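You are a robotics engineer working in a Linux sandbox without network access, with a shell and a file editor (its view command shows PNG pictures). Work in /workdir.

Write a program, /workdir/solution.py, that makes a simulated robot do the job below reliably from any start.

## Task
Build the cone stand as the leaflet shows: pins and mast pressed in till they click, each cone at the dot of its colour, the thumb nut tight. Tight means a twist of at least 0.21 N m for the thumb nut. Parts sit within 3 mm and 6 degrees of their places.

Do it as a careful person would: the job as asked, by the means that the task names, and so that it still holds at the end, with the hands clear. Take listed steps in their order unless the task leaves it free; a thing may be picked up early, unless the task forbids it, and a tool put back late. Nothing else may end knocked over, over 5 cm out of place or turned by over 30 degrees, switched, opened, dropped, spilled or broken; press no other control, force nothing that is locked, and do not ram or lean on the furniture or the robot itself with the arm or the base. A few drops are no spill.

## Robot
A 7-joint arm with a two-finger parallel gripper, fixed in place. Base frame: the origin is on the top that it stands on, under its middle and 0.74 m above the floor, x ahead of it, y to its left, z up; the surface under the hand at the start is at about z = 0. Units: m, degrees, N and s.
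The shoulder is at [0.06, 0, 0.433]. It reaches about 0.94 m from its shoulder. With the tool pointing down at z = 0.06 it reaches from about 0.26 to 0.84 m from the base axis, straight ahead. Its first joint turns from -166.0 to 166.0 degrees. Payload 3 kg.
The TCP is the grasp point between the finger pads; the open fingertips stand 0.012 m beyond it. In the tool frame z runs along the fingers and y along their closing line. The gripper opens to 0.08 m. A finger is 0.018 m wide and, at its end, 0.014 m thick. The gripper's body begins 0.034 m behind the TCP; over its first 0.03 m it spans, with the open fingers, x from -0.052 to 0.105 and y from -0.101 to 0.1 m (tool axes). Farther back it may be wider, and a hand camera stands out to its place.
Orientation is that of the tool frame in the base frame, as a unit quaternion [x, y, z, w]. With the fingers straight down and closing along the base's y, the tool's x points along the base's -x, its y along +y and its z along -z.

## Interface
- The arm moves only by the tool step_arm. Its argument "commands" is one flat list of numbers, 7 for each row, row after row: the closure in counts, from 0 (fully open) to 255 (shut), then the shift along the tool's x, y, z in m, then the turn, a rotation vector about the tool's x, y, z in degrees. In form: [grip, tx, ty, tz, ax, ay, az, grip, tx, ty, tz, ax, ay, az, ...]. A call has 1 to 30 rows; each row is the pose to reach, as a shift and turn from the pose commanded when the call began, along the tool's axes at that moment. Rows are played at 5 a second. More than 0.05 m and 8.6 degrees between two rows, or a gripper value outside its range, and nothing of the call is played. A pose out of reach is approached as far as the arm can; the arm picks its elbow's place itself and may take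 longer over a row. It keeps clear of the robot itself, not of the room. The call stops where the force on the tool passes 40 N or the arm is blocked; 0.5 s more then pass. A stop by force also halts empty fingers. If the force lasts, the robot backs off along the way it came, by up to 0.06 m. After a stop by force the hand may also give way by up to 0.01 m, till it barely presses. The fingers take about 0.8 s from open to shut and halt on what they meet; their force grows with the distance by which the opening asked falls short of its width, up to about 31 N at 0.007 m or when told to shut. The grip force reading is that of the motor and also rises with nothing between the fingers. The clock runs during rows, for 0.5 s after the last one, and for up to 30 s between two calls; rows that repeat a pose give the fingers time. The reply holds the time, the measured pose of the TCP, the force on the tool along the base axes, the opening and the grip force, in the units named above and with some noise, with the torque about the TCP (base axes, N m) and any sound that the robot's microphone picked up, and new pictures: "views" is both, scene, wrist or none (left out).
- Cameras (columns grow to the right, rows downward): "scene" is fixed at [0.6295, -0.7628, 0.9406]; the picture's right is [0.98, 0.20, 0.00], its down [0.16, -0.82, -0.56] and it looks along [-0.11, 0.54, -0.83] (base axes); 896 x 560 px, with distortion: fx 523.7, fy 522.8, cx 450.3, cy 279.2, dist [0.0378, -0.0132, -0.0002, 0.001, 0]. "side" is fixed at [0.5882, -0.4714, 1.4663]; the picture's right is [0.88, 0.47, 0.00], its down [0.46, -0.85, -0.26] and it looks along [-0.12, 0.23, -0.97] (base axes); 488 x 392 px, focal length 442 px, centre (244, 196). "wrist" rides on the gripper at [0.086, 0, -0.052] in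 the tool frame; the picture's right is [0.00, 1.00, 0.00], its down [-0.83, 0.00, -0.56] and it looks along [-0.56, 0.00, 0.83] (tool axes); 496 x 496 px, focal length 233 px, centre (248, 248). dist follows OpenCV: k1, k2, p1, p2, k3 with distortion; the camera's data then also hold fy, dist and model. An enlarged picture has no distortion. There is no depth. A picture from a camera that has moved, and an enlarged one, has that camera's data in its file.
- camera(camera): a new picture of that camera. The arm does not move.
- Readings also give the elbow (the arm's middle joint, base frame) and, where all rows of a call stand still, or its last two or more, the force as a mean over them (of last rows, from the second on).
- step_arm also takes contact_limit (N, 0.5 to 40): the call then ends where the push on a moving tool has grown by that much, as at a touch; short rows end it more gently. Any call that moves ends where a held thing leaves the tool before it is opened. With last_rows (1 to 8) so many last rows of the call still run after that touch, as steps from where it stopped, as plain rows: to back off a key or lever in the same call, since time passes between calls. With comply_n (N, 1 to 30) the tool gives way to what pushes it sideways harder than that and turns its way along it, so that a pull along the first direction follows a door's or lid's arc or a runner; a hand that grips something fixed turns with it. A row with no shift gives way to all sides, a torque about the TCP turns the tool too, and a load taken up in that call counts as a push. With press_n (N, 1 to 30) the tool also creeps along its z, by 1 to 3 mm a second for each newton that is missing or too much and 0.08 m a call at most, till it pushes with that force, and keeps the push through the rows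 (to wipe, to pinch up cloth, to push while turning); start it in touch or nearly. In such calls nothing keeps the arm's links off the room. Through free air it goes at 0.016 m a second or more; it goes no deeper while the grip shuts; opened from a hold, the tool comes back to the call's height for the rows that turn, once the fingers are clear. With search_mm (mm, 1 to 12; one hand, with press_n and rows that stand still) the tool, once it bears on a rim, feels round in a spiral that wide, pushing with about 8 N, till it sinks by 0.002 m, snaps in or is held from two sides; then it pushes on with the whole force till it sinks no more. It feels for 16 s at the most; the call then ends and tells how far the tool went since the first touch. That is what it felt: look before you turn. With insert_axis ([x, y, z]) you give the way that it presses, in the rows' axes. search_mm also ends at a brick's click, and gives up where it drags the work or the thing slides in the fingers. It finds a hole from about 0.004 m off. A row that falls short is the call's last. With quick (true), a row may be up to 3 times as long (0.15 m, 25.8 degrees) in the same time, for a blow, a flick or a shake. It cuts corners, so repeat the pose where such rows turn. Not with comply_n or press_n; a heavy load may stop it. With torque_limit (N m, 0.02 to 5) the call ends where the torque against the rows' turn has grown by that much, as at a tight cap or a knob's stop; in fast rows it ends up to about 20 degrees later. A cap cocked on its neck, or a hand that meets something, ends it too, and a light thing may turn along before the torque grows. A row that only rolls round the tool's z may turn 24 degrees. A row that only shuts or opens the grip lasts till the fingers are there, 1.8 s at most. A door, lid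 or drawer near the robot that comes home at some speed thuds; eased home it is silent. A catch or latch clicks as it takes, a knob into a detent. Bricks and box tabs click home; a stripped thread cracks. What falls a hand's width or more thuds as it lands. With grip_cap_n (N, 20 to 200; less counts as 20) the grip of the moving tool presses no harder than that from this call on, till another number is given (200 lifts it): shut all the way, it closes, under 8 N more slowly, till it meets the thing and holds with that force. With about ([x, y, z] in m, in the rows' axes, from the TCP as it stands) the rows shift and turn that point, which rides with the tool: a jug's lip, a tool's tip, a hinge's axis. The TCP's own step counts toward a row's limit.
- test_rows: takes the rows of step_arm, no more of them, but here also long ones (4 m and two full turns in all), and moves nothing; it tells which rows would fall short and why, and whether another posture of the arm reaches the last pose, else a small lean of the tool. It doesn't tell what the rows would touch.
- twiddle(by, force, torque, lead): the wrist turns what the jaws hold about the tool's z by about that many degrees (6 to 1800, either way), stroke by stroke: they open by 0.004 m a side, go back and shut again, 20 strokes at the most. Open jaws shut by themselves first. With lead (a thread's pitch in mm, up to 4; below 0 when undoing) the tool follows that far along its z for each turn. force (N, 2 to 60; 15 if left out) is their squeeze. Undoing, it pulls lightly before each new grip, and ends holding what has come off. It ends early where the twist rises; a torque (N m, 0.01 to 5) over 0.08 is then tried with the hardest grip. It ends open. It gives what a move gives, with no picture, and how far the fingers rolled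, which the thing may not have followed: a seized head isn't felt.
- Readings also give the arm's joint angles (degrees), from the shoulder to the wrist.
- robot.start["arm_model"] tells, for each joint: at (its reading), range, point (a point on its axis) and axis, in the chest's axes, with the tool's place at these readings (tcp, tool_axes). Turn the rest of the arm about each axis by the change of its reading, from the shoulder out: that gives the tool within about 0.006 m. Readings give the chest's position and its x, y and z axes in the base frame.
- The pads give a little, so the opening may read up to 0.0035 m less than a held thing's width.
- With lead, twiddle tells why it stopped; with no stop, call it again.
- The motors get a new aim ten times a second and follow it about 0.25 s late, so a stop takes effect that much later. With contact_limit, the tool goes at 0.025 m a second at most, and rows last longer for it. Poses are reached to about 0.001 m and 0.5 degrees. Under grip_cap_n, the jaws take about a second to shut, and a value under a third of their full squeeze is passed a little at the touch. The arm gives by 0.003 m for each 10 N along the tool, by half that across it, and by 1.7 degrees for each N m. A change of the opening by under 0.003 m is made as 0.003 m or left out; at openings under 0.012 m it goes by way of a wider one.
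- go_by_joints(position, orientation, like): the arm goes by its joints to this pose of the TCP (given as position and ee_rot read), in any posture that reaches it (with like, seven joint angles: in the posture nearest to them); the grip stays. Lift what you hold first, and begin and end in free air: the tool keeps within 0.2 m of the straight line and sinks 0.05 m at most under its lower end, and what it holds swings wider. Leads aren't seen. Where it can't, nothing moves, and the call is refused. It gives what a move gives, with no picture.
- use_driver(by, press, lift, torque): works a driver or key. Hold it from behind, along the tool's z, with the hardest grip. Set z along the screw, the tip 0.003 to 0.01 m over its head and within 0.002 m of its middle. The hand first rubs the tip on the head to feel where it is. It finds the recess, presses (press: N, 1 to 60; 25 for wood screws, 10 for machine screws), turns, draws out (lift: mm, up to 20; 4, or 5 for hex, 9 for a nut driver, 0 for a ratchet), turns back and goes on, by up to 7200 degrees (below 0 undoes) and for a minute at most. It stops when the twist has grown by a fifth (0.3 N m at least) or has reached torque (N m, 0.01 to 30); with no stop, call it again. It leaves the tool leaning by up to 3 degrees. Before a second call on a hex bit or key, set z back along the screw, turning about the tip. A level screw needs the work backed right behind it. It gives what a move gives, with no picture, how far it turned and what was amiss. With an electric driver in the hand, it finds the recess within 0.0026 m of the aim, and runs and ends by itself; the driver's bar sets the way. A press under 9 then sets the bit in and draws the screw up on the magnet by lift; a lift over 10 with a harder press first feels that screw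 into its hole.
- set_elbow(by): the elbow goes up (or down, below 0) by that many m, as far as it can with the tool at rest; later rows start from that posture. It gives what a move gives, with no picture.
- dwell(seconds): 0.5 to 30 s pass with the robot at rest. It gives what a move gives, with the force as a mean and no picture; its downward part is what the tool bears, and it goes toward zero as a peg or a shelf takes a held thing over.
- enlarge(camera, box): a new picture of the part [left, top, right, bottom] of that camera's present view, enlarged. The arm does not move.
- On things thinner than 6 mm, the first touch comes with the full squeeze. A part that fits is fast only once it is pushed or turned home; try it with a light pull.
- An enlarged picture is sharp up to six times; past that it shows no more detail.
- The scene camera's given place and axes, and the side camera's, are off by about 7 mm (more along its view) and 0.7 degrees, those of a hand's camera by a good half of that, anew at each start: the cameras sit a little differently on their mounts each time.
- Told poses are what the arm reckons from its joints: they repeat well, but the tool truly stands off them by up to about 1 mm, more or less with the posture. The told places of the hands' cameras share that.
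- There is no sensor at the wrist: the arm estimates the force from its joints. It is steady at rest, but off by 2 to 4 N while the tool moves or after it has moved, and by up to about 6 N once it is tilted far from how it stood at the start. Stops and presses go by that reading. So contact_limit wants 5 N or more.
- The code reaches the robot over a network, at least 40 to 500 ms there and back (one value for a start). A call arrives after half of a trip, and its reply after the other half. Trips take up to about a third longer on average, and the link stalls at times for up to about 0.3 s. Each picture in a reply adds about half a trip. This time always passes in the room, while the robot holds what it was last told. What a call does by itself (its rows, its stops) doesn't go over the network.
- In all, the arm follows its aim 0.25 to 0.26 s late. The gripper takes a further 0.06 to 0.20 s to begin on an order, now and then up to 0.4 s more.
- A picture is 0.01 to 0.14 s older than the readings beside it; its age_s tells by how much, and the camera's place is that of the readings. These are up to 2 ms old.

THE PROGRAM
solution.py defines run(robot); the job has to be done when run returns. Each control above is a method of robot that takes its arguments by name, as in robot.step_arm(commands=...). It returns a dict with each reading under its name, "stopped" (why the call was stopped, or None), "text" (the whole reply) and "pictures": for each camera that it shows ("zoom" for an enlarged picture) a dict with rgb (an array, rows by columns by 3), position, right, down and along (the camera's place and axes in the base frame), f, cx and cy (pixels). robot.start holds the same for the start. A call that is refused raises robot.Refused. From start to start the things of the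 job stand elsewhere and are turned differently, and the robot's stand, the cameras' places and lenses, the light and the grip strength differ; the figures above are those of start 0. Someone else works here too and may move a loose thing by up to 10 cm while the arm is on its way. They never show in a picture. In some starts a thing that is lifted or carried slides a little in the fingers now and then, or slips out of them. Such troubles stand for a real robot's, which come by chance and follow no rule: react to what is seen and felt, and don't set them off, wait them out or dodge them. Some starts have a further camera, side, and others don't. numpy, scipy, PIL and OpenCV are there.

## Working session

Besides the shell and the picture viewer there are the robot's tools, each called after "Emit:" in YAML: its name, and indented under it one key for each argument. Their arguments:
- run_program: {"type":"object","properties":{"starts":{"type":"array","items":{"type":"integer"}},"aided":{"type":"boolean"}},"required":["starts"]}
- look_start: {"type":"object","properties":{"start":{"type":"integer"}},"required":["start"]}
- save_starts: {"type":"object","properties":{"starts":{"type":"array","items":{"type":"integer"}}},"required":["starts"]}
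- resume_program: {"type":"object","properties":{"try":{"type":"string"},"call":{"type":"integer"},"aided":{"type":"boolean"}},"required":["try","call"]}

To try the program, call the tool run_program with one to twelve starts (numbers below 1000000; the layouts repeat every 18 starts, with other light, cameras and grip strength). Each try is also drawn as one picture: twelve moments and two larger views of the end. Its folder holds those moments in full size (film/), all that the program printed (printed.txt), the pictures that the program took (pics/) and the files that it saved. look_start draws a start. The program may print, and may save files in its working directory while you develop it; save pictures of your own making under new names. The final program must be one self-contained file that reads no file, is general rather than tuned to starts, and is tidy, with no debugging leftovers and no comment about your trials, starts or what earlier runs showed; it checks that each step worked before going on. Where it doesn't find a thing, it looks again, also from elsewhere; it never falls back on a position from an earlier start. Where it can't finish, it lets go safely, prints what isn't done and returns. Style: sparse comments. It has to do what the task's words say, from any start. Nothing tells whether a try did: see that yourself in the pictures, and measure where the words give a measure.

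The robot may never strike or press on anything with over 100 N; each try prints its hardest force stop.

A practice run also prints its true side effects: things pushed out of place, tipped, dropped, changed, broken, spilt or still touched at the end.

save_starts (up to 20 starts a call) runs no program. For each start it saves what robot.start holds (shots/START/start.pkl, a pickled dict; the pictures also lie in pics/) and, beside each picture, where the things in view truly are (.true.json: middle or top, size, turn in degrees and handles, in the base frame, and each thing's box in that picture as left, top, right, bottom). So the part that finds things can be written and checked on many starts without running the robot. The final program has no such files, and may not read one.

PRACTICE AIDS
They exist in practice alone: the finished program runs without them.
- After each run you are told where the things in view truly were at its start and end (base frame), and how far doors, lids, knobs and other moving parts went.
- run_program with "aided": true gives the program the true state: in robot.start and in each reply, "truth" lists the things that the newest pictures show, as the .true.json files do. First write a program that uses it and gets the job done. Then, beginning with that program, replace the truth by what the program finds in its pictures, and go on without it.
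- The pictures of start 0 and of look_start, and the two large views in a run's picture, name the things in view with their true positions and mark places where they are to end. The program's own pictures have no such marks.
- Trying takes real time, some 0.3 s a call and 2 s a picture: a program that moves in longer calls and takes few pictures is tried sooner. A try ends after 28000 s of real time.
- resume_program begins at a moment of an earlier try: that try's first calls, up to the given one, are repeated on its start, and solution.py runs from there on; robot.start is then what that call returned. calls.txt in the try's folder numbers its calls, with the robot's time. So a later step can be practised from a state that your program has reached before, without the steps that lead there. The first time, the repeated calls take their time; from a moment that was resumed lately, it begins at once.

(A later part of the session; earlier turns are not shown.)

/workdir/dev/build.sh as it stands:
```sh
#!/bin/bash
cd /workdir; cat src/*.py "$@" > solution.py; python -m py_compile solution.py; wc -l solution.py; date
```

```bash
cd /workdir && cat src/80_job.py
```

```text
# ---------------------------------------------------------------- the job

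TIGHT = 0.25
# How far short of its place a part may stop before it is pressed or screwed home.
LEEWAY = {PIN: 9 * MM, MAST: 9 * MM, NUT: 9.5 * MM}
# Where a part that does not go in is tried next, in mm along and across the pads.
HOPS = [(0, 0), (1.6, 0), (-1.6, 0), (0.8, 1.3), (-0.8, -1.3), (0.8, -1.3), (-0.8, 1.3),
        (3.4, 0), (-3.4, 0)]


def leaflet_steps(bench, dots):
    base, mast, guide, washer, nut = (bench.all(k)[0] for k in (BASE, MAST, GUIDE, WASHER, NUT))
    cones = [bench.all(CONES[THREADS.index(colour)])[0] for colour in dots]
    posts = list(zip(BOSSES, bench.all(PIN)[::-1], bench.all(SEAT), cones))
    return (
        [Step(pin, base, (x, BOSS_Y, FOOT), [base], 16) for x, pin, _, _ in posts]
        + [Step(seat, base, (x, BOSS_Y, 26), [pin, base], 84) for x, pin, seat, _ in posts]
        + [Step(cone, base, (x, BOSS_Y, 30), [pin, seat, base], 80) for x, pin, seat, cone in posts]
        + [Step(mast, base, (0, SOCKET_Y, FOOT), [base], 28),
           Step(guide, base, (0, SOCKET_Y, SHOULDER_Z), [mast], 39),
           Step(washer, base, (0, SOCKET_Y, SHOULDER_Z + 20), [mast, guide], 19),
           Step(nut, base, (0, SOCKET_Y, SHOULDER_Z + 28), [mast, guide, washer], 11)])


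class Builder:
    def __init__(self, robot):
        self.arm = Arm(robot)
        self.bench = Bench(self.arm)
        self.way_out, self.presses = None, 0

    def bring_within_reach(self, thing):
        """Moves a part to a free spot, and before it those that stand in the way."""
        bench = self.bench
        for _ in range(4):
            if is_reachable(bench, thing):
                return self.move_aside(thing)
            self.move_aside(blocker(bench, thing))

    def move_aside(self, thing):
        if thing and thing.kind is not PIN:
            self.carry_out(lay_bys(self.bench, thing)[0])

    def make_room(self, thing):
        other = blocker(self.bench, thing)
        if other:
            self.move_aside(other)
        else:
            self.sweep(thing)

    def carry_out(self, step):
        bench, thing = self.bench, step.thing
        self.arm.sounds, self.presses = '', 0
        for attempt in range(1, 13):
            try:
                if attempt % 4 == 0 and not self.is_engaged(step):
                    self.start_afresh(thing)
                if thing.lost:
                    self.trace(step)
                if not self.is_engaged(step):
                    self.fetch(step)
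                    self.secure(step, self.put(step))
                elif thing.kind in LEEWAY or not self.is_home(step):
                    self.secure(step, self.retake(step))
                return self.inspect(step)
            except Trouble as trouble:
                print(f'{thing.kind.name}: {trouble}')
                self.recover()
        raise Trouble(f'the {thing.kind.name} could not be fitted')

    def start_afresh(self, thing):
        if self.bench.held:
            self.lay_down()
        thing.lost = True

    def secure(self, step, home):
        kind = step.thing.kind
        if kind in (PIN, MAST) and step.base.kind is BASE:
            self.press(kind, home)
            if not (self.has_clicked(kind) or self.bench.check_hold()):
                raise Trouble('it has slid in the fingers')
        if kind is NUT and step.onto:
            self.tighten(step.thing, home)
        self.let_go()

    def trace(self, step):
        """Finds a part that has got away: on the way into its place, or on the bench."""
        is_near = norm((pos(step.thing.pose) - pos(step.goal))[:2]) < 0.05
        if not (is_near and self.look_over(step)):
            self.bench.seek(step.thing)

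    def recover(self):
        arm, bench = self.arm, self.bench
        arm.call('dwell', seconds=1)
        if bench.held and arm.opening < 3 * MM:
            bench.carried().lost, bench.held = True, None
            arm.grip(OPEN / 2)
        self.withdraw()
        if arm.knocks > 2:
            raise Trouble('the arm keeps meeting something that was not seen')

    def withdraw(self):
        goal, self.way_out = self.way_out, None
        return goal is not None and self.arm.line(goal, step=0.012)

    def let_go(self):
        arm, bench = self.arm, self.bench
        if bench.held:
            bench.carried()
            bench.held = None
            arm.grip(arm.opening + PLAY)
        self.withdraw()

    def hold(self):
        return Hold(0, inv(self.bench.in_hand), self.arm.opening)

    def height(self, home):
        return (pos(self.arm.tool) - pos(home))[2]

    def is_engaged(self, step):
        thing, offset = step.thing, pos(step.thing.pose) - pos(step.goal)
        return (thing is not self.bench.held and not thing.lost and tilt_of(thing.pose) < 12
                and norm(offset[:2]) < 4 * MM and offset[2] < step.depth - 2 * MM)

    def fetch(self, step):
        """Gets the part into a hold in which it can be fitted."""
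        bench, thing = self.bench, step.thing
        for _ in range(3):
            if not bench.held:
                bench.look_at(thing.points.mean(0) * (1, 1, 0), 0.4)
                bench.glance()
                choice = choose_grip(bench, step)
                if not choice:
                    self.make_room(thing)
                    raise Trouble('there was no room to grip it')
                self.take(thing, *choice)
                stopped = self.withdraw()
                if stopped:
                    raise Trouble(f'lifting it was stopped: {stopped}')
            bench.check_hold()
            if put_stances(bench, step, self.hold()):
                return
            self.lay_by()
            if thing.lost:
                bench.seek(thing)
        raise Trouble('no hold suits its place')

    def sweep(self, thing):
        arm, bench = self.arm, self.bench
        for stance, push in itertools.islice(sweeps(bench, thing), 8):
            if bench.way(arm.joints, stance.joints):
                bench.travel(stance.joints)
                arm.grip(0)
                self.way_out, thing.lost = arm.aim, True
                if not arm.line(stance.tool, step=5 * MM, contact_limit=10):
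                    arm.move_by(push, step=4 * MM, contact_limit=12)
                    self.way_out = shifted(arm.aim, 0.07 * Z - 0.1 * push)
                self.withdraw()
                return arm.grip(OPEN / 2)

    def lay_by(self):
        for step in lay_bys(self.bench, self.bench.held):
            if put_stances(self.bench, step, self.hold()):
                self.put(step)
                return self.let_go()
        return self.lay_down()

    def lay_down(self):
        """Lays the held part on the bench in whatever way the hold allows."""
        arm, bench, thing = self.arm, self.bench, self.bench.held
        stance = bench.approach(rest_stances(bench, thing, self.hold()))
        self.way_out = arm.aim
        arm.line(shifted(stance.tool, -2 * MM * Z), step=4 * MM, contact_limit=8)
        self.let_go()
        thing.lost = True

    def take(self, thing, hold, stance):
        arm, bench = self.arm, self.bench
        relative = inv(thing.pose) @ stance.tool
        bench.travel(stance.joints)
        arm.asked = hold.opening
        for span, share in ((8, 0.6), (4, 0)):
            if not bench.refit(thing, span):
                thing.lost = True
                raise Trouble('it is no longer where it was')
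            self.way_out = shifted(thing.pose @ relative, stance.way)
            goal = shifted(thing.pose @ relative, share * stance.way)
            stopped = arm.line(goal) if share else arm.line(goal, step=5 * MM, contact_limit=12)
            if stopped:
                raise Trouble(f'the hand did not get to it: {stopped}')
        arm.grip(0)
        if abs(arm.opening - hold.width) > 5 * MM:
            arm.grip(hold.opening)
            raise Trouble('the fingers missed it')
        bench.held, bench.in_hand = thing, inv(arm.tool) @ thing.pose
        bench.in_hand[1, 3] -= apply(bench.in_hand, pos(hold.pose))[1]

    def retake(self, step):
        """Takes hold of a part that has stopped short of its place."""
        choice = plan(self.bench, step.thing, partial(put_stances, self.bench, step))
        if not choice:
            raise Trouble('it cannot be reached where it sits')
        self.take(step.thing, *choice)
        home = shifted(self.arm.aim, (pos(step.goal) - pos(step.thing.pose)) * Z)
        return self.lower(step, home)

    def put(self, step):
        """Carries the held part to its place; returns the tool's pose with the part home."""
        arm, bench = self.arm, self.bench
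        for _ in range(4):
            stance = bench.approach(put_stances(bench, step, self.hold()))
            spin = frame(rot=rot(inv(step.goal) @ stance.tool @ bench.in_hand))
            if self.is_as_known(step):
                hover = shifted(step.goal @ spin @ inv(bench.in_hand), (step.depth + 4 * MM) * Z)
                self.way_out = shifted(hover, 0.036 * Z)
                if not arm.line(hover, step=0.01, rest=2) and self.is_as_known(step):
                    lag = pos((arm.aim - arm.tool) @ bench.in_hand) * (1, 1, 0)
                    home = step.goal @ spin @ inv(bench.in_hand)
                    return self.lower(step, shifted(home, 0.7 * lag * (0.7 < norm(lag) / MM < 4)))
                self.withdraw()
        raise Trouble('it does not stay still')

    def is_as_known(self, step):
        """Looks at the base and at the held part; says whether neither has moved much."""
        if step.base.kind is not BASE or self.bench.refit(step.base, 8, pos(step.goal)):
            return self.bench.check_hold()
        self.withdraw()
        self.bench.seek(step.base)
        return False

    def lower(self, step, home):
        """Lowers the held part till it is in, trying next to the place where it catches."""
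        arm, kind, fall = self.arm, step.thing.kind, short_of(step, self.hold())
        across = unit(rot(home)[:, 1] * (1, 1, 0))
        level = self.height(home)
        for hop in MM * np.array(HOPS) * (2 if kind is PIN else 1):
            goal = shifted(home, hop[0] * np.cross(across, Z) + hop[1] * across)
            arm.line(shifted(arm.aim, (level - self.height(home)) * Z), shifted(goal, level * Z))
            for _ in range(3):
                before = self.height(home)
                arm.line(shifted(goal, (fall or -2 * MM) * Z), step=3 * MM, contact_limit=10)
                if arm.opening < 3 * MM:
                    raise Trouble('it has left the fingers')
                if self.height(home) < fall + LEEWAY.get(kind, 2 * MM) or self.has_clicked(kind):
                    return goal
                if self.height(home) > min(before, step.depth) - MM:
                    break
                goal = shifted(goal, (pos(arm.tool) - pos(goal)) * (1, 1, 0))
            level = self.height(home) + 4 * MM
        raise Trouble('it does not go down')

    def has_clicked(self, kind):
        return kind in (PIN, MAST) and 'snap' in self.arm.sounds

    def press(self, kind, home):
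        arm = self.arm
        self.presses += 1
        for _ in range(20):
            if (arm.force[2] > (16 if self.has_clicked(kind) else 31) or self.height(home) < -4 * MM
                    or arm.move_by(-1.5 * MM * Z, step=MM)):
                break
        arm.line(shifted(home, self.height(home) * Z))

    def tighten(self, nut, home):
        arm, opening = self.arm, self.arm.opening + PLAY
        self.bench.held = None
        for spell in range(7):
            stopped = arm.call('twiddle', by=600, force=15, torque=1.2 * TIGHT, lead=1.0)
            arm.aim, arm.asked = arm.tool, opening
            arm.line(shifted(home, max(self.height(home), 0) * Z))
            nut.pose = arm.aim @ self.bench.in_hand
            may_be_tight = (stopped or spell > 2) and self.height(home) < 3 * MM
            if may_be_tight and all(self.bears_twist() for _ in range(2)):
                return
        raise Trouble('it does not get tight')

    def bears_twist(self):
        """Rolls the shut fingers on towards the nut's next corner. The torque reading wanders
        while the arm moves, so only its drop on letting go counts."""
        arm, rest, opening = self.arm, self.arm.aim, self.arm.asked
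        least, borne = None, 0
        for roll in np.arange(1, 37) * 1.2:
            if least is None:
                arm.grip(0)
                least = arm.torque[2]
            arm.play([rest @ upright(0, 0, 0, roll)])
            held, least = arm.torque[2], min(least, arm.torque[2])
            if held - least > 1.3 * TIGHT:
                arm.grip(opening)
                least, borne = None, held - arm.torque[2]
            if borne > TIGHT:
                break
        arm.grip(opening)
        arm.line(rest)
        return borne > TIGHT

    def locate(self, step, view):
        """Looks for a part at its place or higher up on the way in; says whether it is there."""
        thing, hiding = step.thing, self.bench.hiding(step.thing)
        shape, slack = thing.kind.shape, (0.7, 0.7, 1.5, 0.7, 0.7, 2)
        pose, score = fit(shape, step.goal, [view], slack, hiding=hiding)
        if score < 0.75:
            higher = [search(shape, shifted(step.goal, up * Z), [view],
                             {0: (3, 1), 1: (3, 1), 2: (8, 1)}, hiding=hiding)
                      for up in np.arange(6 * MM, step.depth + 6 * MM, 15 * MM)]
            fits = [fit(shape, guess, [view], slack, hiding=hiding) for guess in higher]
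            pose, score = max([(pose, score + 0.06)] + fits, key=lambda result: result[1])
        if score > SURE:
            thing.pose = pose
        return score > SURE

    def is_home(self, step):
        off = inv(step.goal) @ step.thing.pose
        turned = abs(yaw_of(off)) * (step.thing.kind is GUIDE)
        return norm(pos(off)) < 2.5 * MM and max(tilt_of(off), turned) < 5

    def look_over(self, step):
        """Looks for a part at its place, from both sides of the base if need be."""
        arm, bench, thing = self.arm, self.bench, step.thing
        span = np.vstack([apply(shifted(step.goal, up * Z), thing.kind.points)
                          for up in (0, step.depth / 2)])
        seen = self.locate(step, arm.close_up(span))
        for side in (-90, 90):
            if not (seen and self.is_home(step)):
                bench.look_at(span.mean(0), 0.28, 0.15 * heading(yaw_of(step.goal) + side))
                if step.base.kind is BASE and not bench.refit(step.base):
                    bench.seek(step.base)
                seen |= self.locate(step, arm.close_up(span))
        thing.lost = not seen
        return seen

    def inspect(self, step):
        if not (self.look_over(step) and self.is_home(step)):
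            raise Trouble('it is not in its place')
        if self.presses in (1, 2) and not self.has_clicked(step.thing.kind):
            raise Trouble('it did not click')
        step.thing.mounted = step.base.kind is BASE
        if step.thing.mounted:
            step.thing.pose = step.goal

    def finish(self):
        """Puts down what the hand still holds and takes the hand clear."""
        arm, bench = self.arm, self.bench
        if bench.held:
            try:
                self.lay_by()
            except Trouble:
                self.way_out = arm.aim
                arm.move_by(-pos(arm.aim) * Z, step=5 * MM, contact_limit=8)
                self.let_go()
        for base in bench.all(BASE):
            bench.look_at(pos(base.pose) + 0.1 * Z, 0.4, 0.2 * heading(yaw_of(base.pose) - 90))


def run(robot):
    builder = Builder(robot)
    bench, steps = builder.bench, []
    try:
        steps = leaflet_steps(bench, bench.dot_colours(bench.refine_camera(bench.survey())))
        for thing in barred(bench, steps):
            builder.bring_within_reach(thing)
        for step in steps:
            builder.carry_out(step)
    except Trouble as trouble:
        left = ', '.join(step.thing.kind.name for step in steps if not step.thing.mounted)
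        print(f'Not finished: {trouble}. Still to be fitted: {left or "all parts"}.')
    try:
        builder.finish()
    except Trouble as trouble:
        print(f'The hand stays where it is: {trouble}.')
```

```bash
cd /workdir && cat dev/t_plan.py dev/x_inject.py dev/x_log.py dev/l.sh dev/lib.py dev/ed.py
```

```text
exec(open('/workdir/dev/lib.py').read())
KINDS={k.name:k for k,_ in KIT}
class FakeArm: opening=.05;joints=np.array([0,-10,0,125,0,65,0.])
def make(pose,half,wall,T):
    b=Bench(FakeArm());b.patch=Patch(pose,half);b.fixed=[Solid(*wall)]
    b.things=[Thing(KINDS[n],p) for n,p in T];rack,=b.all(FULL_RACK);rack.kind=RACK
    b.things+=[Thing(k,rack.pose@frame((x*MM,0,5*MM))) for k,x in [(MAST,0)]+[(PIN,x) for x in RACK_HOLES]]
    b.arm.jump=lambda q:setattr(b.arm,'joints',q);b.arm.play=lambda *a:0;b.arm.aim=0
    return b
def layout(s): return make(*pickle.load(open(f'/workdir/dev/found_{s}.pkl','rb')))
def do(b,st):
    th=st.thing;out=''
    for _ in range(6):
        try: b.look_at(th.points.mean(0)*(1,1,0),.4)
        except Trouble as e: out+='LOOK!'
        ch=choose_grip(b,st)
        if not ch and (o:=blocker(b,th)):
            out+=f'aside-{o.kind.name[:4]}('+do(b,lay_bys(b,o)[0])+') ';continue
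        if not ch:
            sw=next((s for s in itertools.islice(sweeps(b,th),8) if b.way(b.arm.joints,s[0].joints)),None)
            if not sw: return out+f'NONE!{np.round(pos(th.pose),2)}'
            th.pose=shifted(th.pose,sw[1]*.85);out+='sweep ';k=th.kind
            if b.all(BASE)[0].solids[0].distance(th.points.mean(0)*(1,1,0))>0: th.pose=shifted(th.pose,-apply(th.pose,k.points if stands(th) else k.shape.edges[:,:3])[:,2].min()*Z)
            continue
        hold,pick=ch
        b.arm.joints=pick.joints;b.held=th;b.in_hand=inv(hold.pose);b.arm.opening=hold.width;th.pose=link_frames(pick.joints)[7]@b.in_hand
        tg=next((o for o in [st]+lay_bys(b,th) if put_stances(b,o,hold)),None)
        try: put=b.approach(put_stances(b,tg,hold) if tg else rest_stances(b,th,hold))
        except Trouble: b.held=None;return out+'NOWAY!'
        b.held=None;b.arm.opening+=PLAY
        if tg: th.pose=tg.goal
        else:
            p=put.tool@b.in_hand;t=tilt_of(p);out+=f'rest{t:.0f}/';k=th.kind
            to=0 if t<RIGHTS_ITSELF.get(k,0)+5 else 180 if t>150 and k in(NUT,GUIDE,WASHER) else k.lying
            A=turn(unit(np.cross(Z,p[:3,2])),to-t)@rot(p);p=frame(apply(p,k.middle)-A@k.middle,A)
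            th.pose=shifted(p,-apply(p,k.shape.edges[:,:3] if to else k.points)[:,2].min()*Z)
        if tg is not st or pick.cost+put.cost>9: out+=f"{'' if tg is st else 'relay'}{hold.lean:.0f}:{pick.cost:.0f}+{put.cost:.0f} "
        if tg is st: return out
    return out+'LOOP!'
def job(b):
    out='';B=Builder.__new__(Builder);B.bench=b;L=[];B.carry_out=lambda st:L.append('early '+st.thing.kind.name[:4]+do(b,st))
    for t in barred(b,leaflet_steps(b,THREADS)): B.bring_within_reach(t)
    out=' '.join(L)+' '
    for st in leaflet_steps(b,THREADS):
        r=do(b,st);st.thing.pose=st.goal
        if r: out+=f'{st.thing.kind.name[:4]}:{r} '
    return out
def one(s):
    t0=time.time();return f'{s:2d} '+job(layout(s))+f'{time.time()-t0:.0f}s'
if __name__=='__main__':
    from multiprocessing import Pool
    with Pool(2) as p:
        for o in p.imap(one,[int(a) for a in sys.argv[1:]] or range(18)): print(o,flush=True)
def why(b,q,th):
    c,r=arm_balls(q[None]);hc,hr=placed_balls(link_frames(q[None])[7],PALM_BALLS);o=[]
    for n,S in [(t.kind.name,t.solids) for t in b.things if t is not th]+[('stand',ROBOT_STAND),('trunk',ROBOT_TRUNK),('wall',b.fixed),('top',[TOP])]:
        d=np.min([s.distance(c[0]) for s in S],0)-r-8*MM
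        o+=[(round(float(d.min()/MM)),f'arm{d.argmin()}',n)]*(n!='trunk')+[(round(float(gaps(hc,hr,S)[0]/MM)),'hand',n)]
    return sorted(o)[:3]

_S=int(os.getcwd().split('start')[-1])
_PLAN={0:(0,5,15),1:(8,12,13),2:(2,6,9),3:(3,4,10),4:(1,7,14),5:(2,5,11)}[_S//18%6]
_CUR=[None,-1];_RNG=np.random.default_rng(_S);_DONE=set();_F=dict(sweep=0,rest=0)
_co=Builder.carry_out
def _carry(s,st):
    if st.base.kind is BASE: _CUR[1]+=1
    _F.update(sweep=0,rest=0)
    return _co(s,st)
Builder.carry_out=_carry
_put=Builder.put
def _put2(s,st):
    arm,bench=s.arm,s.bench
    if _F['rest']:
        _F['rest']=0;log('INJECT rest');s.lay_down();raise Trouble('test rest')
    if _CUR[1] in _PLAN and _CUR[1] not in _DONE and st.base.kind is BASE:
        _DONE.add(_CUR[1]);stance=put_stances(bench,st,s.hold())[0];W=[arm.joints]+(bench.way(arm.joints,stance.joints) or [arm.joints])
        if st.thing.kind in (SEAT,NUT,GUIDE):
            c=free_spots(bench,st.thing,.2)[0];T=frame(c+.22*Z)@spins(15)@frame(rot=DOWN@turn(Y,85))
            bench.approach(stances(T,.02*Z,.05,None,bench.solids(),[TOP]))
        else:
            u=_RNG.uniform(0.2,.9)*(len(W)-1);i=int(u)
            for q in W[1:i+1]+[W[i]+(u-i)*(W[i+1]-W[i])]: arm.jump(q)
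        log('INJECT drop',st.thing.kind.name,pos(arm.tool)/MM)
        arm.asked=OPEN;arm.move_by(.01*heading(_RNG.uniform(0,360)),step=.003);arm.grip(0)
        _F.update(sweep=_RNG.uniform()<.4,rest=_RNG.uniform()<.3 and st.thing.kind is not SEAT)
        raise Trouble('test drop')
    return _put(s,st)
Builder.put=_put2
_cg=choose_grip
def choose_grip(b,st):
    if _F['sweep']: _F['sweep']=0;log('INJECT sweep');return None
    return _cg(b,st)

import pickle,os,time,traceback,resource
np.set_printoptions(precision=2,suppress=True,linewidth=200)
_L=open('log.txt','w');_N=[0,0];_A=[None];os.makedirs('fits',exist_ok=True);_T0=time.time()
def log(*a): print(f'{_N[1]:4d}',*a,file=_L,flush=True)
log('CWD',os.getcwd())
def tw(t): return np.concatenate([pos(t)/MM,rotvec(rot(t))])
class _Spy:
    def __init__(s,r): s.r=r;s.start=r.start;s.Refused=r.Refused
    def __getattr__(s,n):
        f=getattr(s.r,n)
        def g(**k):
            try: r=f(**k)
            except s.Refused as e: log('REFUSED',n,e,np.round(k.get('like',0)),_A[0].joints);raise
            _N[1]+=1;o={a:b for a,b in k.items() if a not in('commands','position','orientation','like','camera','box','insert_axis')}
            extra={a:b for a,b in r.items() if a not in s.start and not a.startswith(('joints allow','stopped in')) and a not in('mean force','stopped','text','pictures','truth')}
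            if 'position' in r and (o or r['stopped'] or extra or norm(r['wrist_force'])>8): log('   ',n,o,np.array(r['position'])/MM,'F',np.array(r.get('mean force',r['wrist_force'])),'op',round(r['opening']/MM,1),(r['stopped'] or '').replace('the force on the tool changed by as much as was asked','TOUCH').split('; the commanded')[0],extra or '')
            open('texts.txt','a').write(f'#{_N[1]} {n} {o}\n{r.get("text","")[:900]}\n')
            return r
        return g
_ai=Arm.__init__
def _init(s,r): _ai(s,_Spy(r));_A[0]=s
Arm.__init__=_init
def _pack(v): return {**v.__dict__,'rgb':cv2.imencode('.png',v.rgb)[1],'hand':cv2.imencode('.png',v.hand.astype(np.uint8))[1],'tool':_A[0].tool,'opening':_A[0].opening}
def _keep(what,kind,v,guess,p,sc,hiding,pv):
    _N[0]+=1;im=v.rgb.copy();pts,_=showing(kind.shape,p,v,hiding)
    for u in v.project(apply(p,pts)): cv2.circle(im,tuple(int(round(c*16)) for c in u),12,(0,255,0),-1,cv2.LINE_AA,4)
    cv2.imwrite(f'fits/{_N[0]:03d}.jpg',im[...,::-1])
    pickle.dump((_pack(v),[kind.name],guess,p,[(h.pose,h.half,h.is_round) for h in hiding]),open(f'fits/{_N[0]:03d}.pkl','wb'))
    log('  fit',_N[0],what,kind.name,f'{sc:.2f} n{len(pts)}',tw(inv(pv)@p@inv(guess)@pv).round(1))
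_settle=settle
def settle(kind,pose,views,hiding,*a,**k):
    p,sc=_settle(kind,pose,views,hiding,*a,**k)
    if views[0].size[0]<600: _keep('refit',kind,views[-1],pose,p,sc,hiding,frame(pos(pose)))
    return p,sc
_bf=between_fingers
def between_fingers(kind,pose,tool,view,hiding):
    p,sc=_bf(kind,pose,tool,view,hiding);_keep('hand',kind,view,pose,p,sc,hiding,tool)
    if norm(pos(p)-pos(pose))>.0025: log('SLID',kind.name,tw(inv(tool)@p@inv(pose)@tool).round(1))
    return p,sc
_loc=Builder.locate
def _locate(s,st,v):
    r=_loc(s,st,v);t=st.thing;h=s.bench.hiding(t)
    _keep(f'home{int(r)}',t.kind,v,st.goal,t.pose,fit(t.kind.shape,t.pose,[v],[0]*6,None,h,(2,))[1],h,frame(pos(st.goal)));return r
Builder.locate=_locate
def _wrap(c,n,f):
    o=getattr(c,n)
    def g(s,*a,**k):
        log(n.upper(),f(s,*a));return o(s,*a,**k)
    setattr(c,n,g)
def _clock(s): return f"sim {s.arm.reply['clock']:.0f} real {time.time()-_T0:.0f} cpu {time.process_time():.0f} rss {resource.getrusage(resource.RUSAGE_SELF).ru_maxrss//1024}"
def _state(b,tag): pickle.dump(dict(things=[(t.kind.name,t.pose,t.mounted,t.lost) for t in b.things],patch=(b.patch.pose,b.patch.half),wall=(b.fixed[0].pose,b.fixed[0].half),corr=b.arm.correction,gain=b.arm.gain,joints=b.arm.joints,tag=tag),open(f'fits/s{_N[1]:04d}.pkl','wb'));return ''
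_wrap(Builder,'carry_out',lambda s,st:f'{st.thing.kind.name} {_clock(s)}'+_state(s.bench,s.bench.things.index(st.thing)))
_wrap(Builder,'finish',_clock)
_wrap(Builder,'lay_by',lambda s:'')
_wrap(Builder,'lay_down',lambda s:f'lean {s.hold().lean:.0f}')
_wrap(Builder,'sweep',lambda s,t:f'{t.kind.name} {t.points.mean(0)/MM}'+_state(s.bench,s.bench.things.index(t)))
_sk=Bench.seek
def _seek(s,t):
    _sk(s,t);log('FOUND',t.kind.name,t.points.mean(0)/MM,f'tilt {tilt_of(t.pose):.0f}')
Bench.seek=_seek
_wrap(Builder,'take',lambda s,t,h,st:f'{t.kind.name} {pos(t.pose)/MM} lean {h.lean:.0f} slant {180-tilt_of(st.tool):.0f} cost {st.cost:.1f}')
_wrap(Bench,'seek',lambda s,t,*a:f'{t.kind.name} {pos(t.pose)/MM}'+_state(s,s.things.index(t)))
_wrap(Bench,'dot_colours',lambda s,*a:tw(s.arm.correction))
_tb=Builder.bears_twist
def _twist(s):
    n=_N[1];r=_tb(s);log('TWIST',f'{r:.2f} steps {_N[1]-n-3}');return r
Builder.bears_twist=_twist
_gr=Arm.grip
def _grip(s,o,**k):
    t,was=s.torque[2],s.asked;_gr(s,o,**k)
    if was==0 and o>0 and pos(s.tool)[2]>.22: log('DROP',f'{t-s.torque[2]:.2f}')
Arm.grip=_grip
_pr=print
def print(*a,**k):
    if 'file' in k: return _pr(*a,**k)
    log('PRINT',*a);_pr(_N[1],str(a[0])[:90])
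_pan=Arm.panorama
def _pano(s):
    v=_pan(s);pickle.dump(_pack(v),open(f'fits/p{_N[1]:04d}.pkl','wb'));return v
Arm.panorama=_pano
#!/bin/bash
# usage: l.sh run from to
awk -v a=$2 -v b=$3 '$1>=a&&$1<=b' /workdir/runs/$1/log.txt | sed "s/  */ /g; s/step_arm //; s/'contact_limit'/cl/; s/\[ /[/g" | cut -c1-${4:-140}
import os
os.environ["OMP_NUM_THREADS"]=os.environ["OPENBLAS_NUM_THREADS"]="1"
import glob,sys,json,pickle,time,os
sys.path.insert(0,'/workdir/dev')
exec(compile(''.join(open(f).read() for f in sorted(glob.glob('/workdir/src/*.py'))),'/workdir/dev/_all.py','exec'))
open('/workdir/dev/_all.py','w').write(''.join(open(f).read() for f in sorted(glob.glob('/workdir/src/*.py'))))
np.set_printoptions(precision=4,suppress=True,linewidth=170)
from lay import truth
from mont import mont
def start(s): return pickle.load(open(f'/workdir/shots/{s}/start.pkl','rb'))
def save(name,ims,cols,w,h=None,labels=None): cv2.imwrite(f'/workdir/v/{name}.png',mont([np.ascontiguousarray(i[...,::-1]) if i.ndim==3 else i for i in ims],cols,w,h,labels))
SHOTS=sorted(int(s) for s in os.listdir('/workdir/shots'))
def unpack(d):
    v=View.__new__(View);v.__dict__.update(d)
    if 'hand' not in d: v.hand=v.covered([] if v.tool is None else [s.moved(v.tool) for s in hand_outline(v.opening)])
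    if v.rgb.ndim<3: v.rgb=cv2.imdecode(v.rgb,1);v.hand=cv2.imdecode(v.hand,0)>0
    return v
def views(run): return [unpack(d) for d in pickle.load(open(f'/workdir/runs/{run}/views.pkl','rb'))]
def draw(view,shape,pose,im=None,col=(0,255,0),hiding=(),scale=1):
    im=cv2.resize(view.rgb,None,fx=scale,fy=scale,interpolation=cv2.INTER_CUBIC) if im is None else im
    p,t=showing(shape,pose,view,hiding)
    for u in (view.project(apply(pose,p))+.5)*scale-.5: cv2.circle(im,tuple(int(round(c*16)) for c in u),14,col,-1,cv2.LINE_AA,4)
    return im
SURVEYS={int(r.split('start')[1]):r for r in sorted(os.listdir('/workdir/runs')) if r[:3] in('005','007','008')}
def survey(s):
    V=views(SURVEYS[s]);P=V[1::2]
    g=np.median([v.balance() for v in P],0)
    for v in P: v.gain=g;v.kept={}
    return P
import re,ast
def texts(run):
    out={}
    for blk in open(f'/workdir/runs/{run}/texts.txt').read().split('\n#'):
        L=blk.lstrip('#').split('\n');d={'call':L[0].split()[1],'args':L[0]}
        for l in L[1:]:
            k,_,v=l.partition(': ')
            try: d[k]=np.array(ast.literal_eval(v))
            except Exception: d[k]=v
        out[int(L[0].split()[0])]=d
    return out
KK={k.name:k for k in [BASE,LEAFLET,RACK,PIN,MAST,SEAT,GUIDE,WASHER,NUT]+CONES}
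class _FA: opening=.05
def state(run,i=0):
    f=sorted(glob.glob(f'/workdir/runs/{run}/fits/s*.pkl'))[i] if i<20 else f'/workdir/runs/{run}/fits/s{i:04d}.pkl'
    d=pickle.load(open(f,'rb'));a=_FA();a.joints=d['joints'];a.correction=d['corr'];a.gain=d['gain'];b=Bench(a);b.patch=Patch(*d['patch']);b.fixed=[Solid(*d['wall'])];b.tag=d['tag']
    for n,p,m,l in d['things']:
        t=Thing(KK[n],p);t.mounted,t.lost=m,l;b.things.append(t)
    a.jump=lambda q:setattr(a,'joints',q);a.play=lambda *x:0;a.aim=0
    return b
def panos(run,lo=0,hi=9999,b=None):
    V=[unpack(pickle.load(open(f,'rb'))) for f in sorted(glob.glob(f'/workdir/runs/{run}/fits/p*.pkl')) if lo<=int(f[-8:-4])<=hi]
    for v in V:
        if b: v.gain=b.arm.gain;v.pose=v.told@b.arm.correction
    return V
def fitdata(run,n):
    v,k,g,p,h=pickle.load(open(f'/workdir/runs/{run}/fits/{n:03d}.pkl','rb'));return unpack(v),KK[k[0]],g,p,[Solid(*x) for x in h]
import sys
def sub(f,a,b,n=1):
    p='/workdir/'+f;s=open(p).read()
    assert s.count(a)>=1,(f,a[:60])
    assert n!=1 or s.count(a)==1,('multi',f,a[:60])
    open(p,'w').write(s.replace(a,b))
def between(f,a,b,new):
    p='/workdir/'+f;s=open(p).read();i=s.index(a);j=s.index(b,i) if b else len(s)
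    open(p,'w').write(s[:i]+new+s[j:])
```

```bash
cd /workdir && cat dev/t_fall.py; ls runs | tail -30
```

```text
_n=__name__;__name__='x';exec(open('/workdir/dev/t_plan.py').read());__name__=_n
def setup(seed):
    rng=np.random.default_rng(seed);b=layout(seed%18);S=leaflet_steps(b,THREADS);i=rng.integers(16)
    for st in S[:i]: st.thing.pose=st.goal
    st=S[i];th=st.thing;k=th.kind;a=pos(th.pose);g=pos(st.goal)
    tilt=k.lying if k in(PIN,MAST,SEAT) or k in CONES else rng.choice([0,0,180 if k is NUT else 167 if k is GUIDE else 0])
    for _ in range(999):
        c=(a+rng.uniform()*(g-a)+rng.normal(0,.05,3))*(1,1,0);A=turn(Z,rng.uniform(0,360))@turn(X,tilt)
        p=frame(c-A@k.middle,A);E=k.shape.edges[:,:3] if tilt else k.points;p=shifted(p,-apply(p,E)[:,2].min()*Z)
        if S[0].base.solids[0].distance(c+.005*Z)<0: p=shifted(p,.0102*Z)
        P=np.vstack([apply(p,E),apply(p,k.points)[apply(p,k.points)[:,2]>apply(p,E)[:,2].min()]])
        if min(s.distance(P).min() for s in b.solids(th)+ROBOT_STAND)>0 and np.all(abs(apply(inv(b.patch.pose),c)[:2])<b.patch.half-.02): break
    th.pose=p;return b,st,i,tilt
def one3(seed):
    t0=time.time();b,st,i,tilt=setup(seed);c=st.thing.points.mean(0)
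    return f'{seed:3d} {i} {st.thing.kind.name[:4]} t{tilt} {np.round(c,2)} '+do(b,st)+f' {time.time()-t0:.0f}s'
if __name__=='__main__':
    from multiprocessing import Pool
    with Pool(2) as p:
        for o in p.imap(one3,eval(sys.argv[1])): print(o,flush=True)
012_start28
012_start29
012_start32
012_start33
012_start34
012_start35
013_start900000
013_start900010
013_start900016
014_start23
014_start30
014_start38
014_start44
014_start47
014_start57
015_start30
015_start38
015_start57
016_start108
016_start127
016_start148
016_start168
016_start187
016_start207
017_start217
017_start236
017_start256
017_start276
017_start297
017_start319
```

```bash
cd /workdir && timeout 570 python dev/t_plan.py 2>&1 | cut -c1-220
```

```text
 0  63s
 1  57s
 2  54s
 3  pin:-24:9+1  83s
 4  57s
 5 early blue early gree early wash 72s
 6  58s
 7  60s
 8  60s
 9  61s
10  55s
11  54s
12  seat:32:10+6  61s
13  57s
14  53s
15  58s
16  55s
17  57s
```

```bash
cd /workdir && dev/build.sh dev/x_log.py dev/x_inject.py; free -m; df -h /workdir | tail -1
```

```text
2330 solution.py
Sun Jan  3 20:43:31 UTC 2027
               total        used        free      shared  buff/cache   available
Mem:            3984         368        3564          13         281        3616
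Swap:              0           0           0
/dev/vda        252G  4.7G   77G   6% /
```

Emit:
run_program:
  starts: [326,347,367,386,407,429]
  aided: true

```text
start 326: the program ran to its end; ended at 1280 s after 839 calls; force stops 0; side effects: none; picture: runs/018_start326/film.png
truly, at the start (base frame, m): cone stand base middle [0.491, 0.487, 0.019], turned 83.0 degrees; cone seat middle [0.35, 0.214, 0.014], turned -67.0 degrees; yellow overlock cone middle [0.744, 0.039, 0.055], turned 41.0 degrees; cone seat middle [0.343, 0.072, 0.014], turned 179.0 degrees; green overlock cone middle [0.654, 0.308, 0.055], turned -57.0 degrees; cone seat middle [0.207, 0.069, 0.014], turned 107.0 degrees; red overlock cone middle [0.829, 0.244, 0.055], turned -68.0 degrees; cone seat middle [0.149, 0.36, 0.014], turned -4.0 degrees; blue overlock cone middle [0.792, 0.336, 0.055], turned -9.0 degrees; thread guide middle [0.535, 0.148, 0.01], turned 101.0 degrees; thick washer middle [0.365, 0.148, 0.004], turned -81.0 degrees; spool pin middle [0.159, 0.53, 0.055], turned -23.0 degrees; spool pin middle [0.196, 0.514, 0.055], turned -23.0 degrees; spool pin middle [0.233, 0.498, 0.055], turned -23.0 degrees; spool pin middle [0.269, 0.483, 0.055], turned -23.0 degrees; square mast middle [0.311, 0.465, 0.115], turned -23.0 degrees
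truly, at the end (base frame, m): cone stand base middle [0.491, 0.487, 0.019], turned 83.0 degrees; cone seat middle [0.517, 0.602, 0.04], turned 107.0 degrees; yellow overlock cone middle [0.491, 0.37, 0.085], turned -102.0 degrees; cone seat middle [0.508, 0.525, 0.04], turned -151.0 degrees; green overlock cone middle [0.5, 0.447, 0.085], turned 41.0 degrees; cone seat middle [0.49, 0.369, 0.04], turned 41.0 degrees; red overlock cone middle [0.508, 0.526, 0.085], turned 95.0 degrees; cone seat middle [0.499, 0.447, 0.04], turned 108.0 degrees; blue overlock cone middle [0.517, 0.602, 0.085], turned 28.0 degrees; thread guide middle [0.475, 0.489, 0.2], turned 83.0 degrees; thick washer middle [0.451, 0.492, 0.214], turned -45.0 degrees; spool pin middle [0.49, 0.369, 0.06], turned -52.0 degrees; spool pin middle [0.499, 0.447, 0.06], turned -143.0 degrees; spool pin middle [0.508, 0.524, 0.06], turned 22.0 degrees; spool pin middle [0.517, 0.602, 0.06], turned 91.0 degrees; square mast middle [0.452, 0.492, 0.12], turned -7.0 degrees
89 pin: test drop
273 seat: lifting it was stopped: stopped in row 8: the held thing left the tool; the commande
348 seat: test drop
703 thumb nut: test drop
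742 thumb nut: there was no room to grip it

start 347: the program ran to its end; ended at 1315 s after 848 calls; force stops 0; side effects: none; picture: runs/018_start347/film.png
truly, at the start (base frame, m): cone stand base middle [0.543, -0.156, 0.019], turned -44.0 degrees; cone seat middle [0.272, 0.01, 0.014], turned -68.0 degrees; yellow overlock cone middle [0.638, -0.504, 0.055], turned -171.0 degrees; cone seat middle [0.204, -0.145, 0.014], turned -59.0 degrees; green overlock cone middle [0.707, -0.41, 0.055], turned -110.0 degrees; cone seat middle [0.601, 0.02, 0.014], turned 117.0 degrees; red overlock cone middle [0.726, -0.563, 0.055], turned 70.0 degrees; cone seat middle [0.348, -0.049, 0.014], turned 151.0 degrees; blue overlock cone middle [0.736, -0.296, 0.055], turned -142.0 degrees; thread guide middle [0.336, -0.308, 0.01], turned 74.0 degrees; thick washer middle [0.803, -0.373, 0.004], turned -114.0 degrees; spool pin middle [0.293, 0.174, 0.055], turned -27.0 degrees; spool pin middle [0.329, 0.156, 0.055], turned -27.0 degrees; spool pin middle [0.364, 0.138, 0.055], turned -27.0 degrees; spool pin middle [0.4, 0.12, 0.055], turned -27.0 degrees; square mast middle [0.44, 0.099, 0.115], turned -27.0 degrees
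truly, at the end (base frame, m): cone stand base middle [0.543, -0.156, 0.019], turned -44.0 degrees; cone seat middle [0.506, -0.138, 0.04], turned -90.0 degrees; yellow overlock cone middle [0.451, -0.085, 0.085], turned 172.0 degrees; cone seat middle [0.619, -0.246, 0.04], turned -104.0 degrees; green overlock cone middle [0.507, -0.139, 0.085], turned -4.0 degrees; cone seat middle [0.562, -0.192, 0.04], turned 147.0 degrees; red overlock cone middle [0.562, -0.192, 0.085], turned -94.0 degrees; cone seat middle [0.45, -0.084, 0.04], turned -7.0 degrees; blue overlock cone middle [0.619, -0.247, 0.085], turned -37.0 degrees; thread guide middle [0.554, -0.144, 0.2], turned -44.0 degrees; thick washer middle [0.571, -0.127, 0.214], turned 38.0 degrees; spool pin middle [0.45, -0.084, 0.06], turned 166.0 degrees; spool pin middle [0.506, -0.138, 0.06], turned -33.0 degrees; spool pin middle [0.563, -0.192, 0.06], turned -81.0 degrees; spool pin middle [0.619, -0.246, 0.06], turned 166.0 degrees; square mast middle [0.57, -0.127, 0.12], turned -44.0 degrees
220 seat: it is no longer where it was
375 yellow cone: test drop
449 yellow cone: test rest
600 mast: test drop
663 mast: there was no room to grip it
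718 thread guide: test drop

start 367: the program ran to its end; ended at 1916 s after 2060 calls; force stops 0; side effects: none; picture: runs/018_start367/film.png
truly, at the start (base frame, m): cone stand base middle [0.569, -0.127, 0.019], turned -44.0 degrees; cone seat middle [0.217, 0.042, 0.014], turned -9.0 degrees; yellow overlock cone middle [0.626, -0.51, 0.055], turned -22.0 degrees; cone seat middle [0.234, -0.22, 0.014], turned -115.0 degrees; green overlock cone middle [0.707, -0.436, 0.055], turned -173.0 degrees; cone seat middle [0.292, -0.051, 0.014], turned -146.0 degrees; red overlock cone middle [0.843, -0.361, 0.055], turned -173.0 degrees; cone seat middle [0.321, -0.16, 0.014], turned -94.0 degrees; blue overlock cone middle [0.615, -0.35, 0.055], turned -64.0 degrees; thread guide middle [0.366, -0.318, 0.01], turned -111.0 degrees; thick washer middle [0.482, -0.428, 0.004], turned -51.0 degrees; spool pin middle [0.334, 0.218, 0.055], turned -69.0 degrees; spool pin middle [0.348, 0.181, 0.055], turned -69.0 degrees; spool pin middle [0.362, 0.143, 0.055], turned -69.0 degrees; spool pin middle [0.376, 0.106, 0.055], turned -69.0 degrees; square mast middle [0.392, 0.064, 0.115], turned -69.0 degrees
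truly, at the end (base frame, m): cone stand base middle [0.569, -0.127, 0.019], turned -44.0 degrees; cone seat middle [0.532, -0.109, 0.04], turned -10.0 degrees; yellow overlock cone middle [0.477, -0.055, 0.085], turned 24.0 degrees; cone seat middle [0.588, -0.164, 0.04], turned 134.0 degrees; green overlock cone middle [0.587, -0.165, 0.085], turned 170.0 degrees; cone seat middle [0.476, -0.055, 0.04], turned -48.0 degrees; red overlock cone middle [0.843, -0.361, 0.055], turned -173.0 degrees; cone seat middle [0.645, -0.217, 0.04], turned -108.0 degrees; blue overlock cone middle [0.615, -0.35, 0.055], turned -64.0 degrees; thread guide middle [0.366, -0.318, 0.01], turned -111.0 degrees; thick washer middle [0.482, -0.428, 0.004], turned -51.0 degrees; spool pin middle [0.476, -0.055, 0.06], turned 158.0 degrees; spool pin middle [0.532, -0.109, 0.06], turned -90.0 degrees; spool pin middle [0.588, -0.163, 0.06], turned -122.0 degrees; spool pin middle [0.645, -0.217, 0.06], turned 151.0 degrees; square mast middle [0.392, 0.064, 0.115], turned -69.0 degrees
157 pin: test drop
337 seat: test drop
560 green cone: test drop
697 green cone: there is no place to look from
833 green cone: there is no place to look from
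969 green cone: there is no place to look from
1105 green cone: there is no place to look from
1241 green cone: there is no place to look from
1377 green cone: there is no place to look from
1513 green cone: there is no place to look from
1649 green cone: there is no place to look from
1785 green cone: there is no place to look from
1921 green cone: there is no place to look from
2057 green cone: there is no place to look from
2058 Not finished: the green cone could not be fitted. Still to be fitted: green cone, red cone

start 386: the program ran to its end; ended at 1292 s after 820 calls; force stops 0; side effects: none; picture: runs/018_start386/film.png
truly, at the start (base frame, m): cone stand base middle [0.496, 0.365, 0.019], turned -91.0 degrees; cone seat middle [0.259, 0.051, 0.014], turned -125.0 degrees; yellow overlock cone middle [0.902, 0.203, 0.055], turned 55.0 degrees; cone seat middle [0.343, 0.256, 0.014], turned 129.0 degrees; green overlock cone middle [0.701, 0.018, 0.055], turned 32.0 degrees; cone seat middle [0.432, 0.046, 0.014], turned 126.0 degrees; red overlock cone middle [0.736, 0.196, 0.055], turned -42.0 degrees; cone seat middle [0.221, 0.225, 0.014], turned 61.0 degrees; blue overlock cone middle [0.626, 0.301, 0.055], turned 42.0 degrees; thread guide middle [0.48, 0.146, 0.01], turned 0.0 degrees; thick washer middle [0.523, 0.02, 0.004], turned -11.0 degrees; spool pin middle [0.165, 0.459, 0.055], turned -9.0 degrees; spool pin middle [0.205, 0.453, 0.055], turned -9.0 degrees; spool pin middle [0.244, 0.447, 0.055], turned -9.0 degrees; spool pin middle [0.284, 0.441, 0.055], turned -9.0 degrees; square mast middle [0.328, 0.434, 0.115], turned -9.0 degrees
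truly, at the end (base frame, m): cone stand base middle [0.496, 0.365, 0.019], turned -91.0 degrees; cone seat middle [0.485, 0.482, 0.04], turned -66.0 degrees; yellow overlock cone middle [0.485, 0.482, 0.085], turned -110.0 degrees; cone seat middle [0.484, 0.327, 0.04], turned -134.0 degrees; green overlock cone middle [0.484, 0.404, 0.085], turned 46.0 degrees; cone seat middle [0.483, 0.248, 0.04], turned 119.0 degrees; red overlock cone middle [0.484, 0.326, 0.085], turned -87.0 degrees; cone seat middle [0.485, 0.404, 0.04], turned -52.0 degrees; blue overlock cone middle [0.483, 0.248, 0.085], turned 27.0 degrees; thread guide middle [0.512, 0.365, 0.2], turned -91.0 degrees; thick washer middle [0.537, 0.364, 0.214], turned 18.0 degrees; spool pin middle [0.486, 0.482, 0.06], turned 179.0 degrees; spool pin middle [0.485, 0.404, 0.06], turned 127.0 degrees; spool pin middle [0.484, 0.326, 0.06], turned 52.0 degrees; spool pin middle [0.483, 0.248, 0.06], turned -54.0 degrees; square mast middle [0.536, 0.365, 0.12], turned 180.0 degrees
202 pin: test drop
282 seat: test drop
539 red cone: test drop
595 red cone: there was no room to grip it

start 407: the program ran to its end; ended at 1474 s after 1192 calls; force stops 0; side effects: none; picture: runs/018_start407/film.png
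truly, at the start (base frame, m): cone stand base middle [0.451, 0.219, 0.019], turned -2.0 degrees; cone seat middle [0.13, 0.486, 0.014], turned -66.0 degrees; yellow overlock cone middle [0.798, 0.151, 0.055], turned 103.0 degrees; cone seat middle [0.465, 0.0, 0.014], turned -19.0 degrees; green overlock cone middle [0.706, 0.113, 0.055], turned 17.0 degrees; cone seat middle [0.173, 0.134, 0.014], turned -8.0 degrees; red overlock cone middle [0.861, 0.264, 0.055], turned -159.0 degrees; cone seat middle [0.34, 0.502, 0.014], turned -142.0 degrees; blue overlock cone middle [0.674, 0.248, 0.055], turned -10.0 degrees; thread guide middle [0.445, 0.091, 0.01], turned 2.0 degrees; thick washer middle [0.447, 0.353, 0.004], turned 94.0 degrees; spool pin middle [0.081, 0.288, 0.055], turned -5.0 degrees; spool pin middle [0.12, 0.285, 0.055], turned -5.0 degrees; spool pin middle [0.16, 0.282, 0.055], turned -5.0 degrees; spool pin middle [0.2, 0.278, 0.055], turned -5.0 degrees; square mast middle [0.245, 0.274, 0.115], turned -5.0 degrees
truly, at the end (base frame, m): cone stand base middle [0.451, 0.219, 0.019], turned -2.0 degrees; cone seat middle [0.412, 0.208, 0.04], turned 52.0 degrees; yellow overlock cone middle [0.334, 0.21, 0.085], turned 117.0 degrees; cone seat middle [0.49, 0.206, 0.04], turned 17.0 degrees; green overlock cone middle [0.413, 0.208, 0.085], turned 121.0 degrees; cone seat middle [0.334, 0.21, 0.04], turned -44.0 degrees; red overlock cone middle [0.49, 0.206, 0.085], turned 34.0 degrees; cone seat middle [0.568, 0.203, 0.04], turned 87.0 degrees; blue overlock cone middle [0.568, 0.203, 0.085], turned -116.0 degrees; thread guide middle [0.452, 0.235, 0.2], turned -2.0 degrees; thick washer middle [0.422, 0.314, 0.004], turned 170.0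 degrees; spool pin middle [0.334, 0.21, 0.06], turned -135.0 degrees; spool pin middle [0.412, 0.208, 0.06], turned 133.0 degrees; spool pin middle [0.49, 0.206, 0.06], turned -107.0 degrees; spool pin middle [0.568, 0.204, 0.06], turned -152.0 degrees; square mast middle [0.452, 0.259, 0.12], turned 88.0 degrees
127 pin: test drop
166 pin: the hand did not get to it: stopped in row 10: the force on the tool changed by as mu
177 pin: the hand did not get to it: stopped in row 8: the force on the tool changed by as muc
321 seat: it is no longer where it was
454 seat: test drop
512 seat: there was no room to grip it
725 washer: test drop
764 washer: there was no room to grip it
811 washer: it is no longer where it was
857 washer: it is no longer where it was
905 washer: it is no longer where it was
956 washer: there was no room to grip it
1006 washer: there was no room to grip it
1056 washer: there was no room to grip it
1100 washer: it is no longer where it was
1139 washer: the hand did not get to it: stopped in row 10: the force on the tool changed by as
1150 washer: the hand did not get to it: stopped in row 10: the force on the tool changed by as
1188 washer: it is no longer where it was
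1189 Not finished: the washer could not be fitted. Still to be fitted: washer, thumb nut.

start 429: the program ran to its end; ended at 1687 s after 1048 calls; force stops 0; side effects: none; picture: runs/018_start429/film.png
truly, at the start (base frame, m): cone stand base middle [0.468, 0.322, 0.019], turned 2.0 degrees; cone seat middle [0.033, 0.536, 0.014], turned -56.0 degrees; yellow overlock cone middle [0.83, 0.093, 0.055], turned -32.0 degrees; cone seat middle [0.213, 0.097, 0.014], turned 38.0 degrees; green overlock cone middle [0.788, 0.234, 0.055], turned 119.0 degrees; cone seat middle [0.218, 0.188, 0.014], turned -157.0 degrees; red overlock cone middle [0.896, 0.26, 0.055], turned -148.0 degrees; cone seat middle [0.433, 0.47, 0.014], turned -74.0 degrees; blue overlock cone middle [0.701, 0.262, 0.055], turned -76.0 degrees; thread guide middle [0.417, 0.095, 0.01], turned -74.0 degrees; thick washer middle [0.266, 0.285, 0.004], turned 65.0 degrees; spool pin middle [0.094, 0.383, 0.055], turned 11.0 degrees; spool pin middle [0.134, 0.39, 0.055], turned 11.0 degrees; spool pin middle [0.173, 0.398, 0.055], turned 11.0 degrees; spool pin middle [0.212, 0.406, 0.055], turned 11.0 degrees; square mast middle [0.256, 0.415, 0.115], turned 11.0 degrees
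truly, at the end (base frame, m): cone stand base middle [0.468, 0.322, 0.019], turned 2.0 degrees; cone seat middle [0.507, 0.312, 0.04], turned -91.0 degrees; yellow overlock cone middle [0.352, 0.306, 0.085], turned 15.0 degrees; cone seat middle [0.429, 0.309, 0.04], turned -43.0 degrees; green overlock cone middle [0.43, 0.31, 0.085], turned 168.0 degrees; cone seat middle [0.352, 0.306, 0.04], turned -148.0 degrees; red overlock cone middle [0.508, 0.312, 0.085], turned 26.0 degrees; cone seat middle [0.585, 0.315, 0.04], turned -114.0 degrees; blue overlock cone middle [0.585, 0.316, 0.085], turned 96.0 degrees; thread guide middle [0.467, 0.339, 0.2], turned 2.0 degrees; thick washer middle [0.466, 0.363, 0.214], turned 131.0 degrees; spool pin middle [0.351, 0.306, 0.06], turned 75.0 degrees; spool pin middle [0.429, 0.309, 0.06], turned 49.0 degrees; spool pin middle [0.507, 0.312, 0.06], turned -46.0 degrees; spool pin middle [0.585, 0.315, 0.06], turned -118.0 degrees; square mast middle [0.466, 0.362, 0.12], turned 2.0 degrees
154 pin: test drop
291 seat: test drop
347 seat: there was no room to grip it
494 seat: it does not stay still
713 blue cone: test drop
751 blue cone: the hand did not get to it: stopped in row 11: the force on the tool changed by
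762 blue cone: the hand did not get to it: stopped in row 11: the force on the tool changed by
800 blue cone: the hand did not get to it: stopped in row 10: the force on the tool changed by
811 blue cone: the hand did not get to it: stopped in row 10: the force on the tool changed by
822 blue cone: the hand did not get to it: stopped in row 11: the force on the tool changed by
833 blue cone: the hand did not get to it: stopped in row 11: the force on the tool changed by
```

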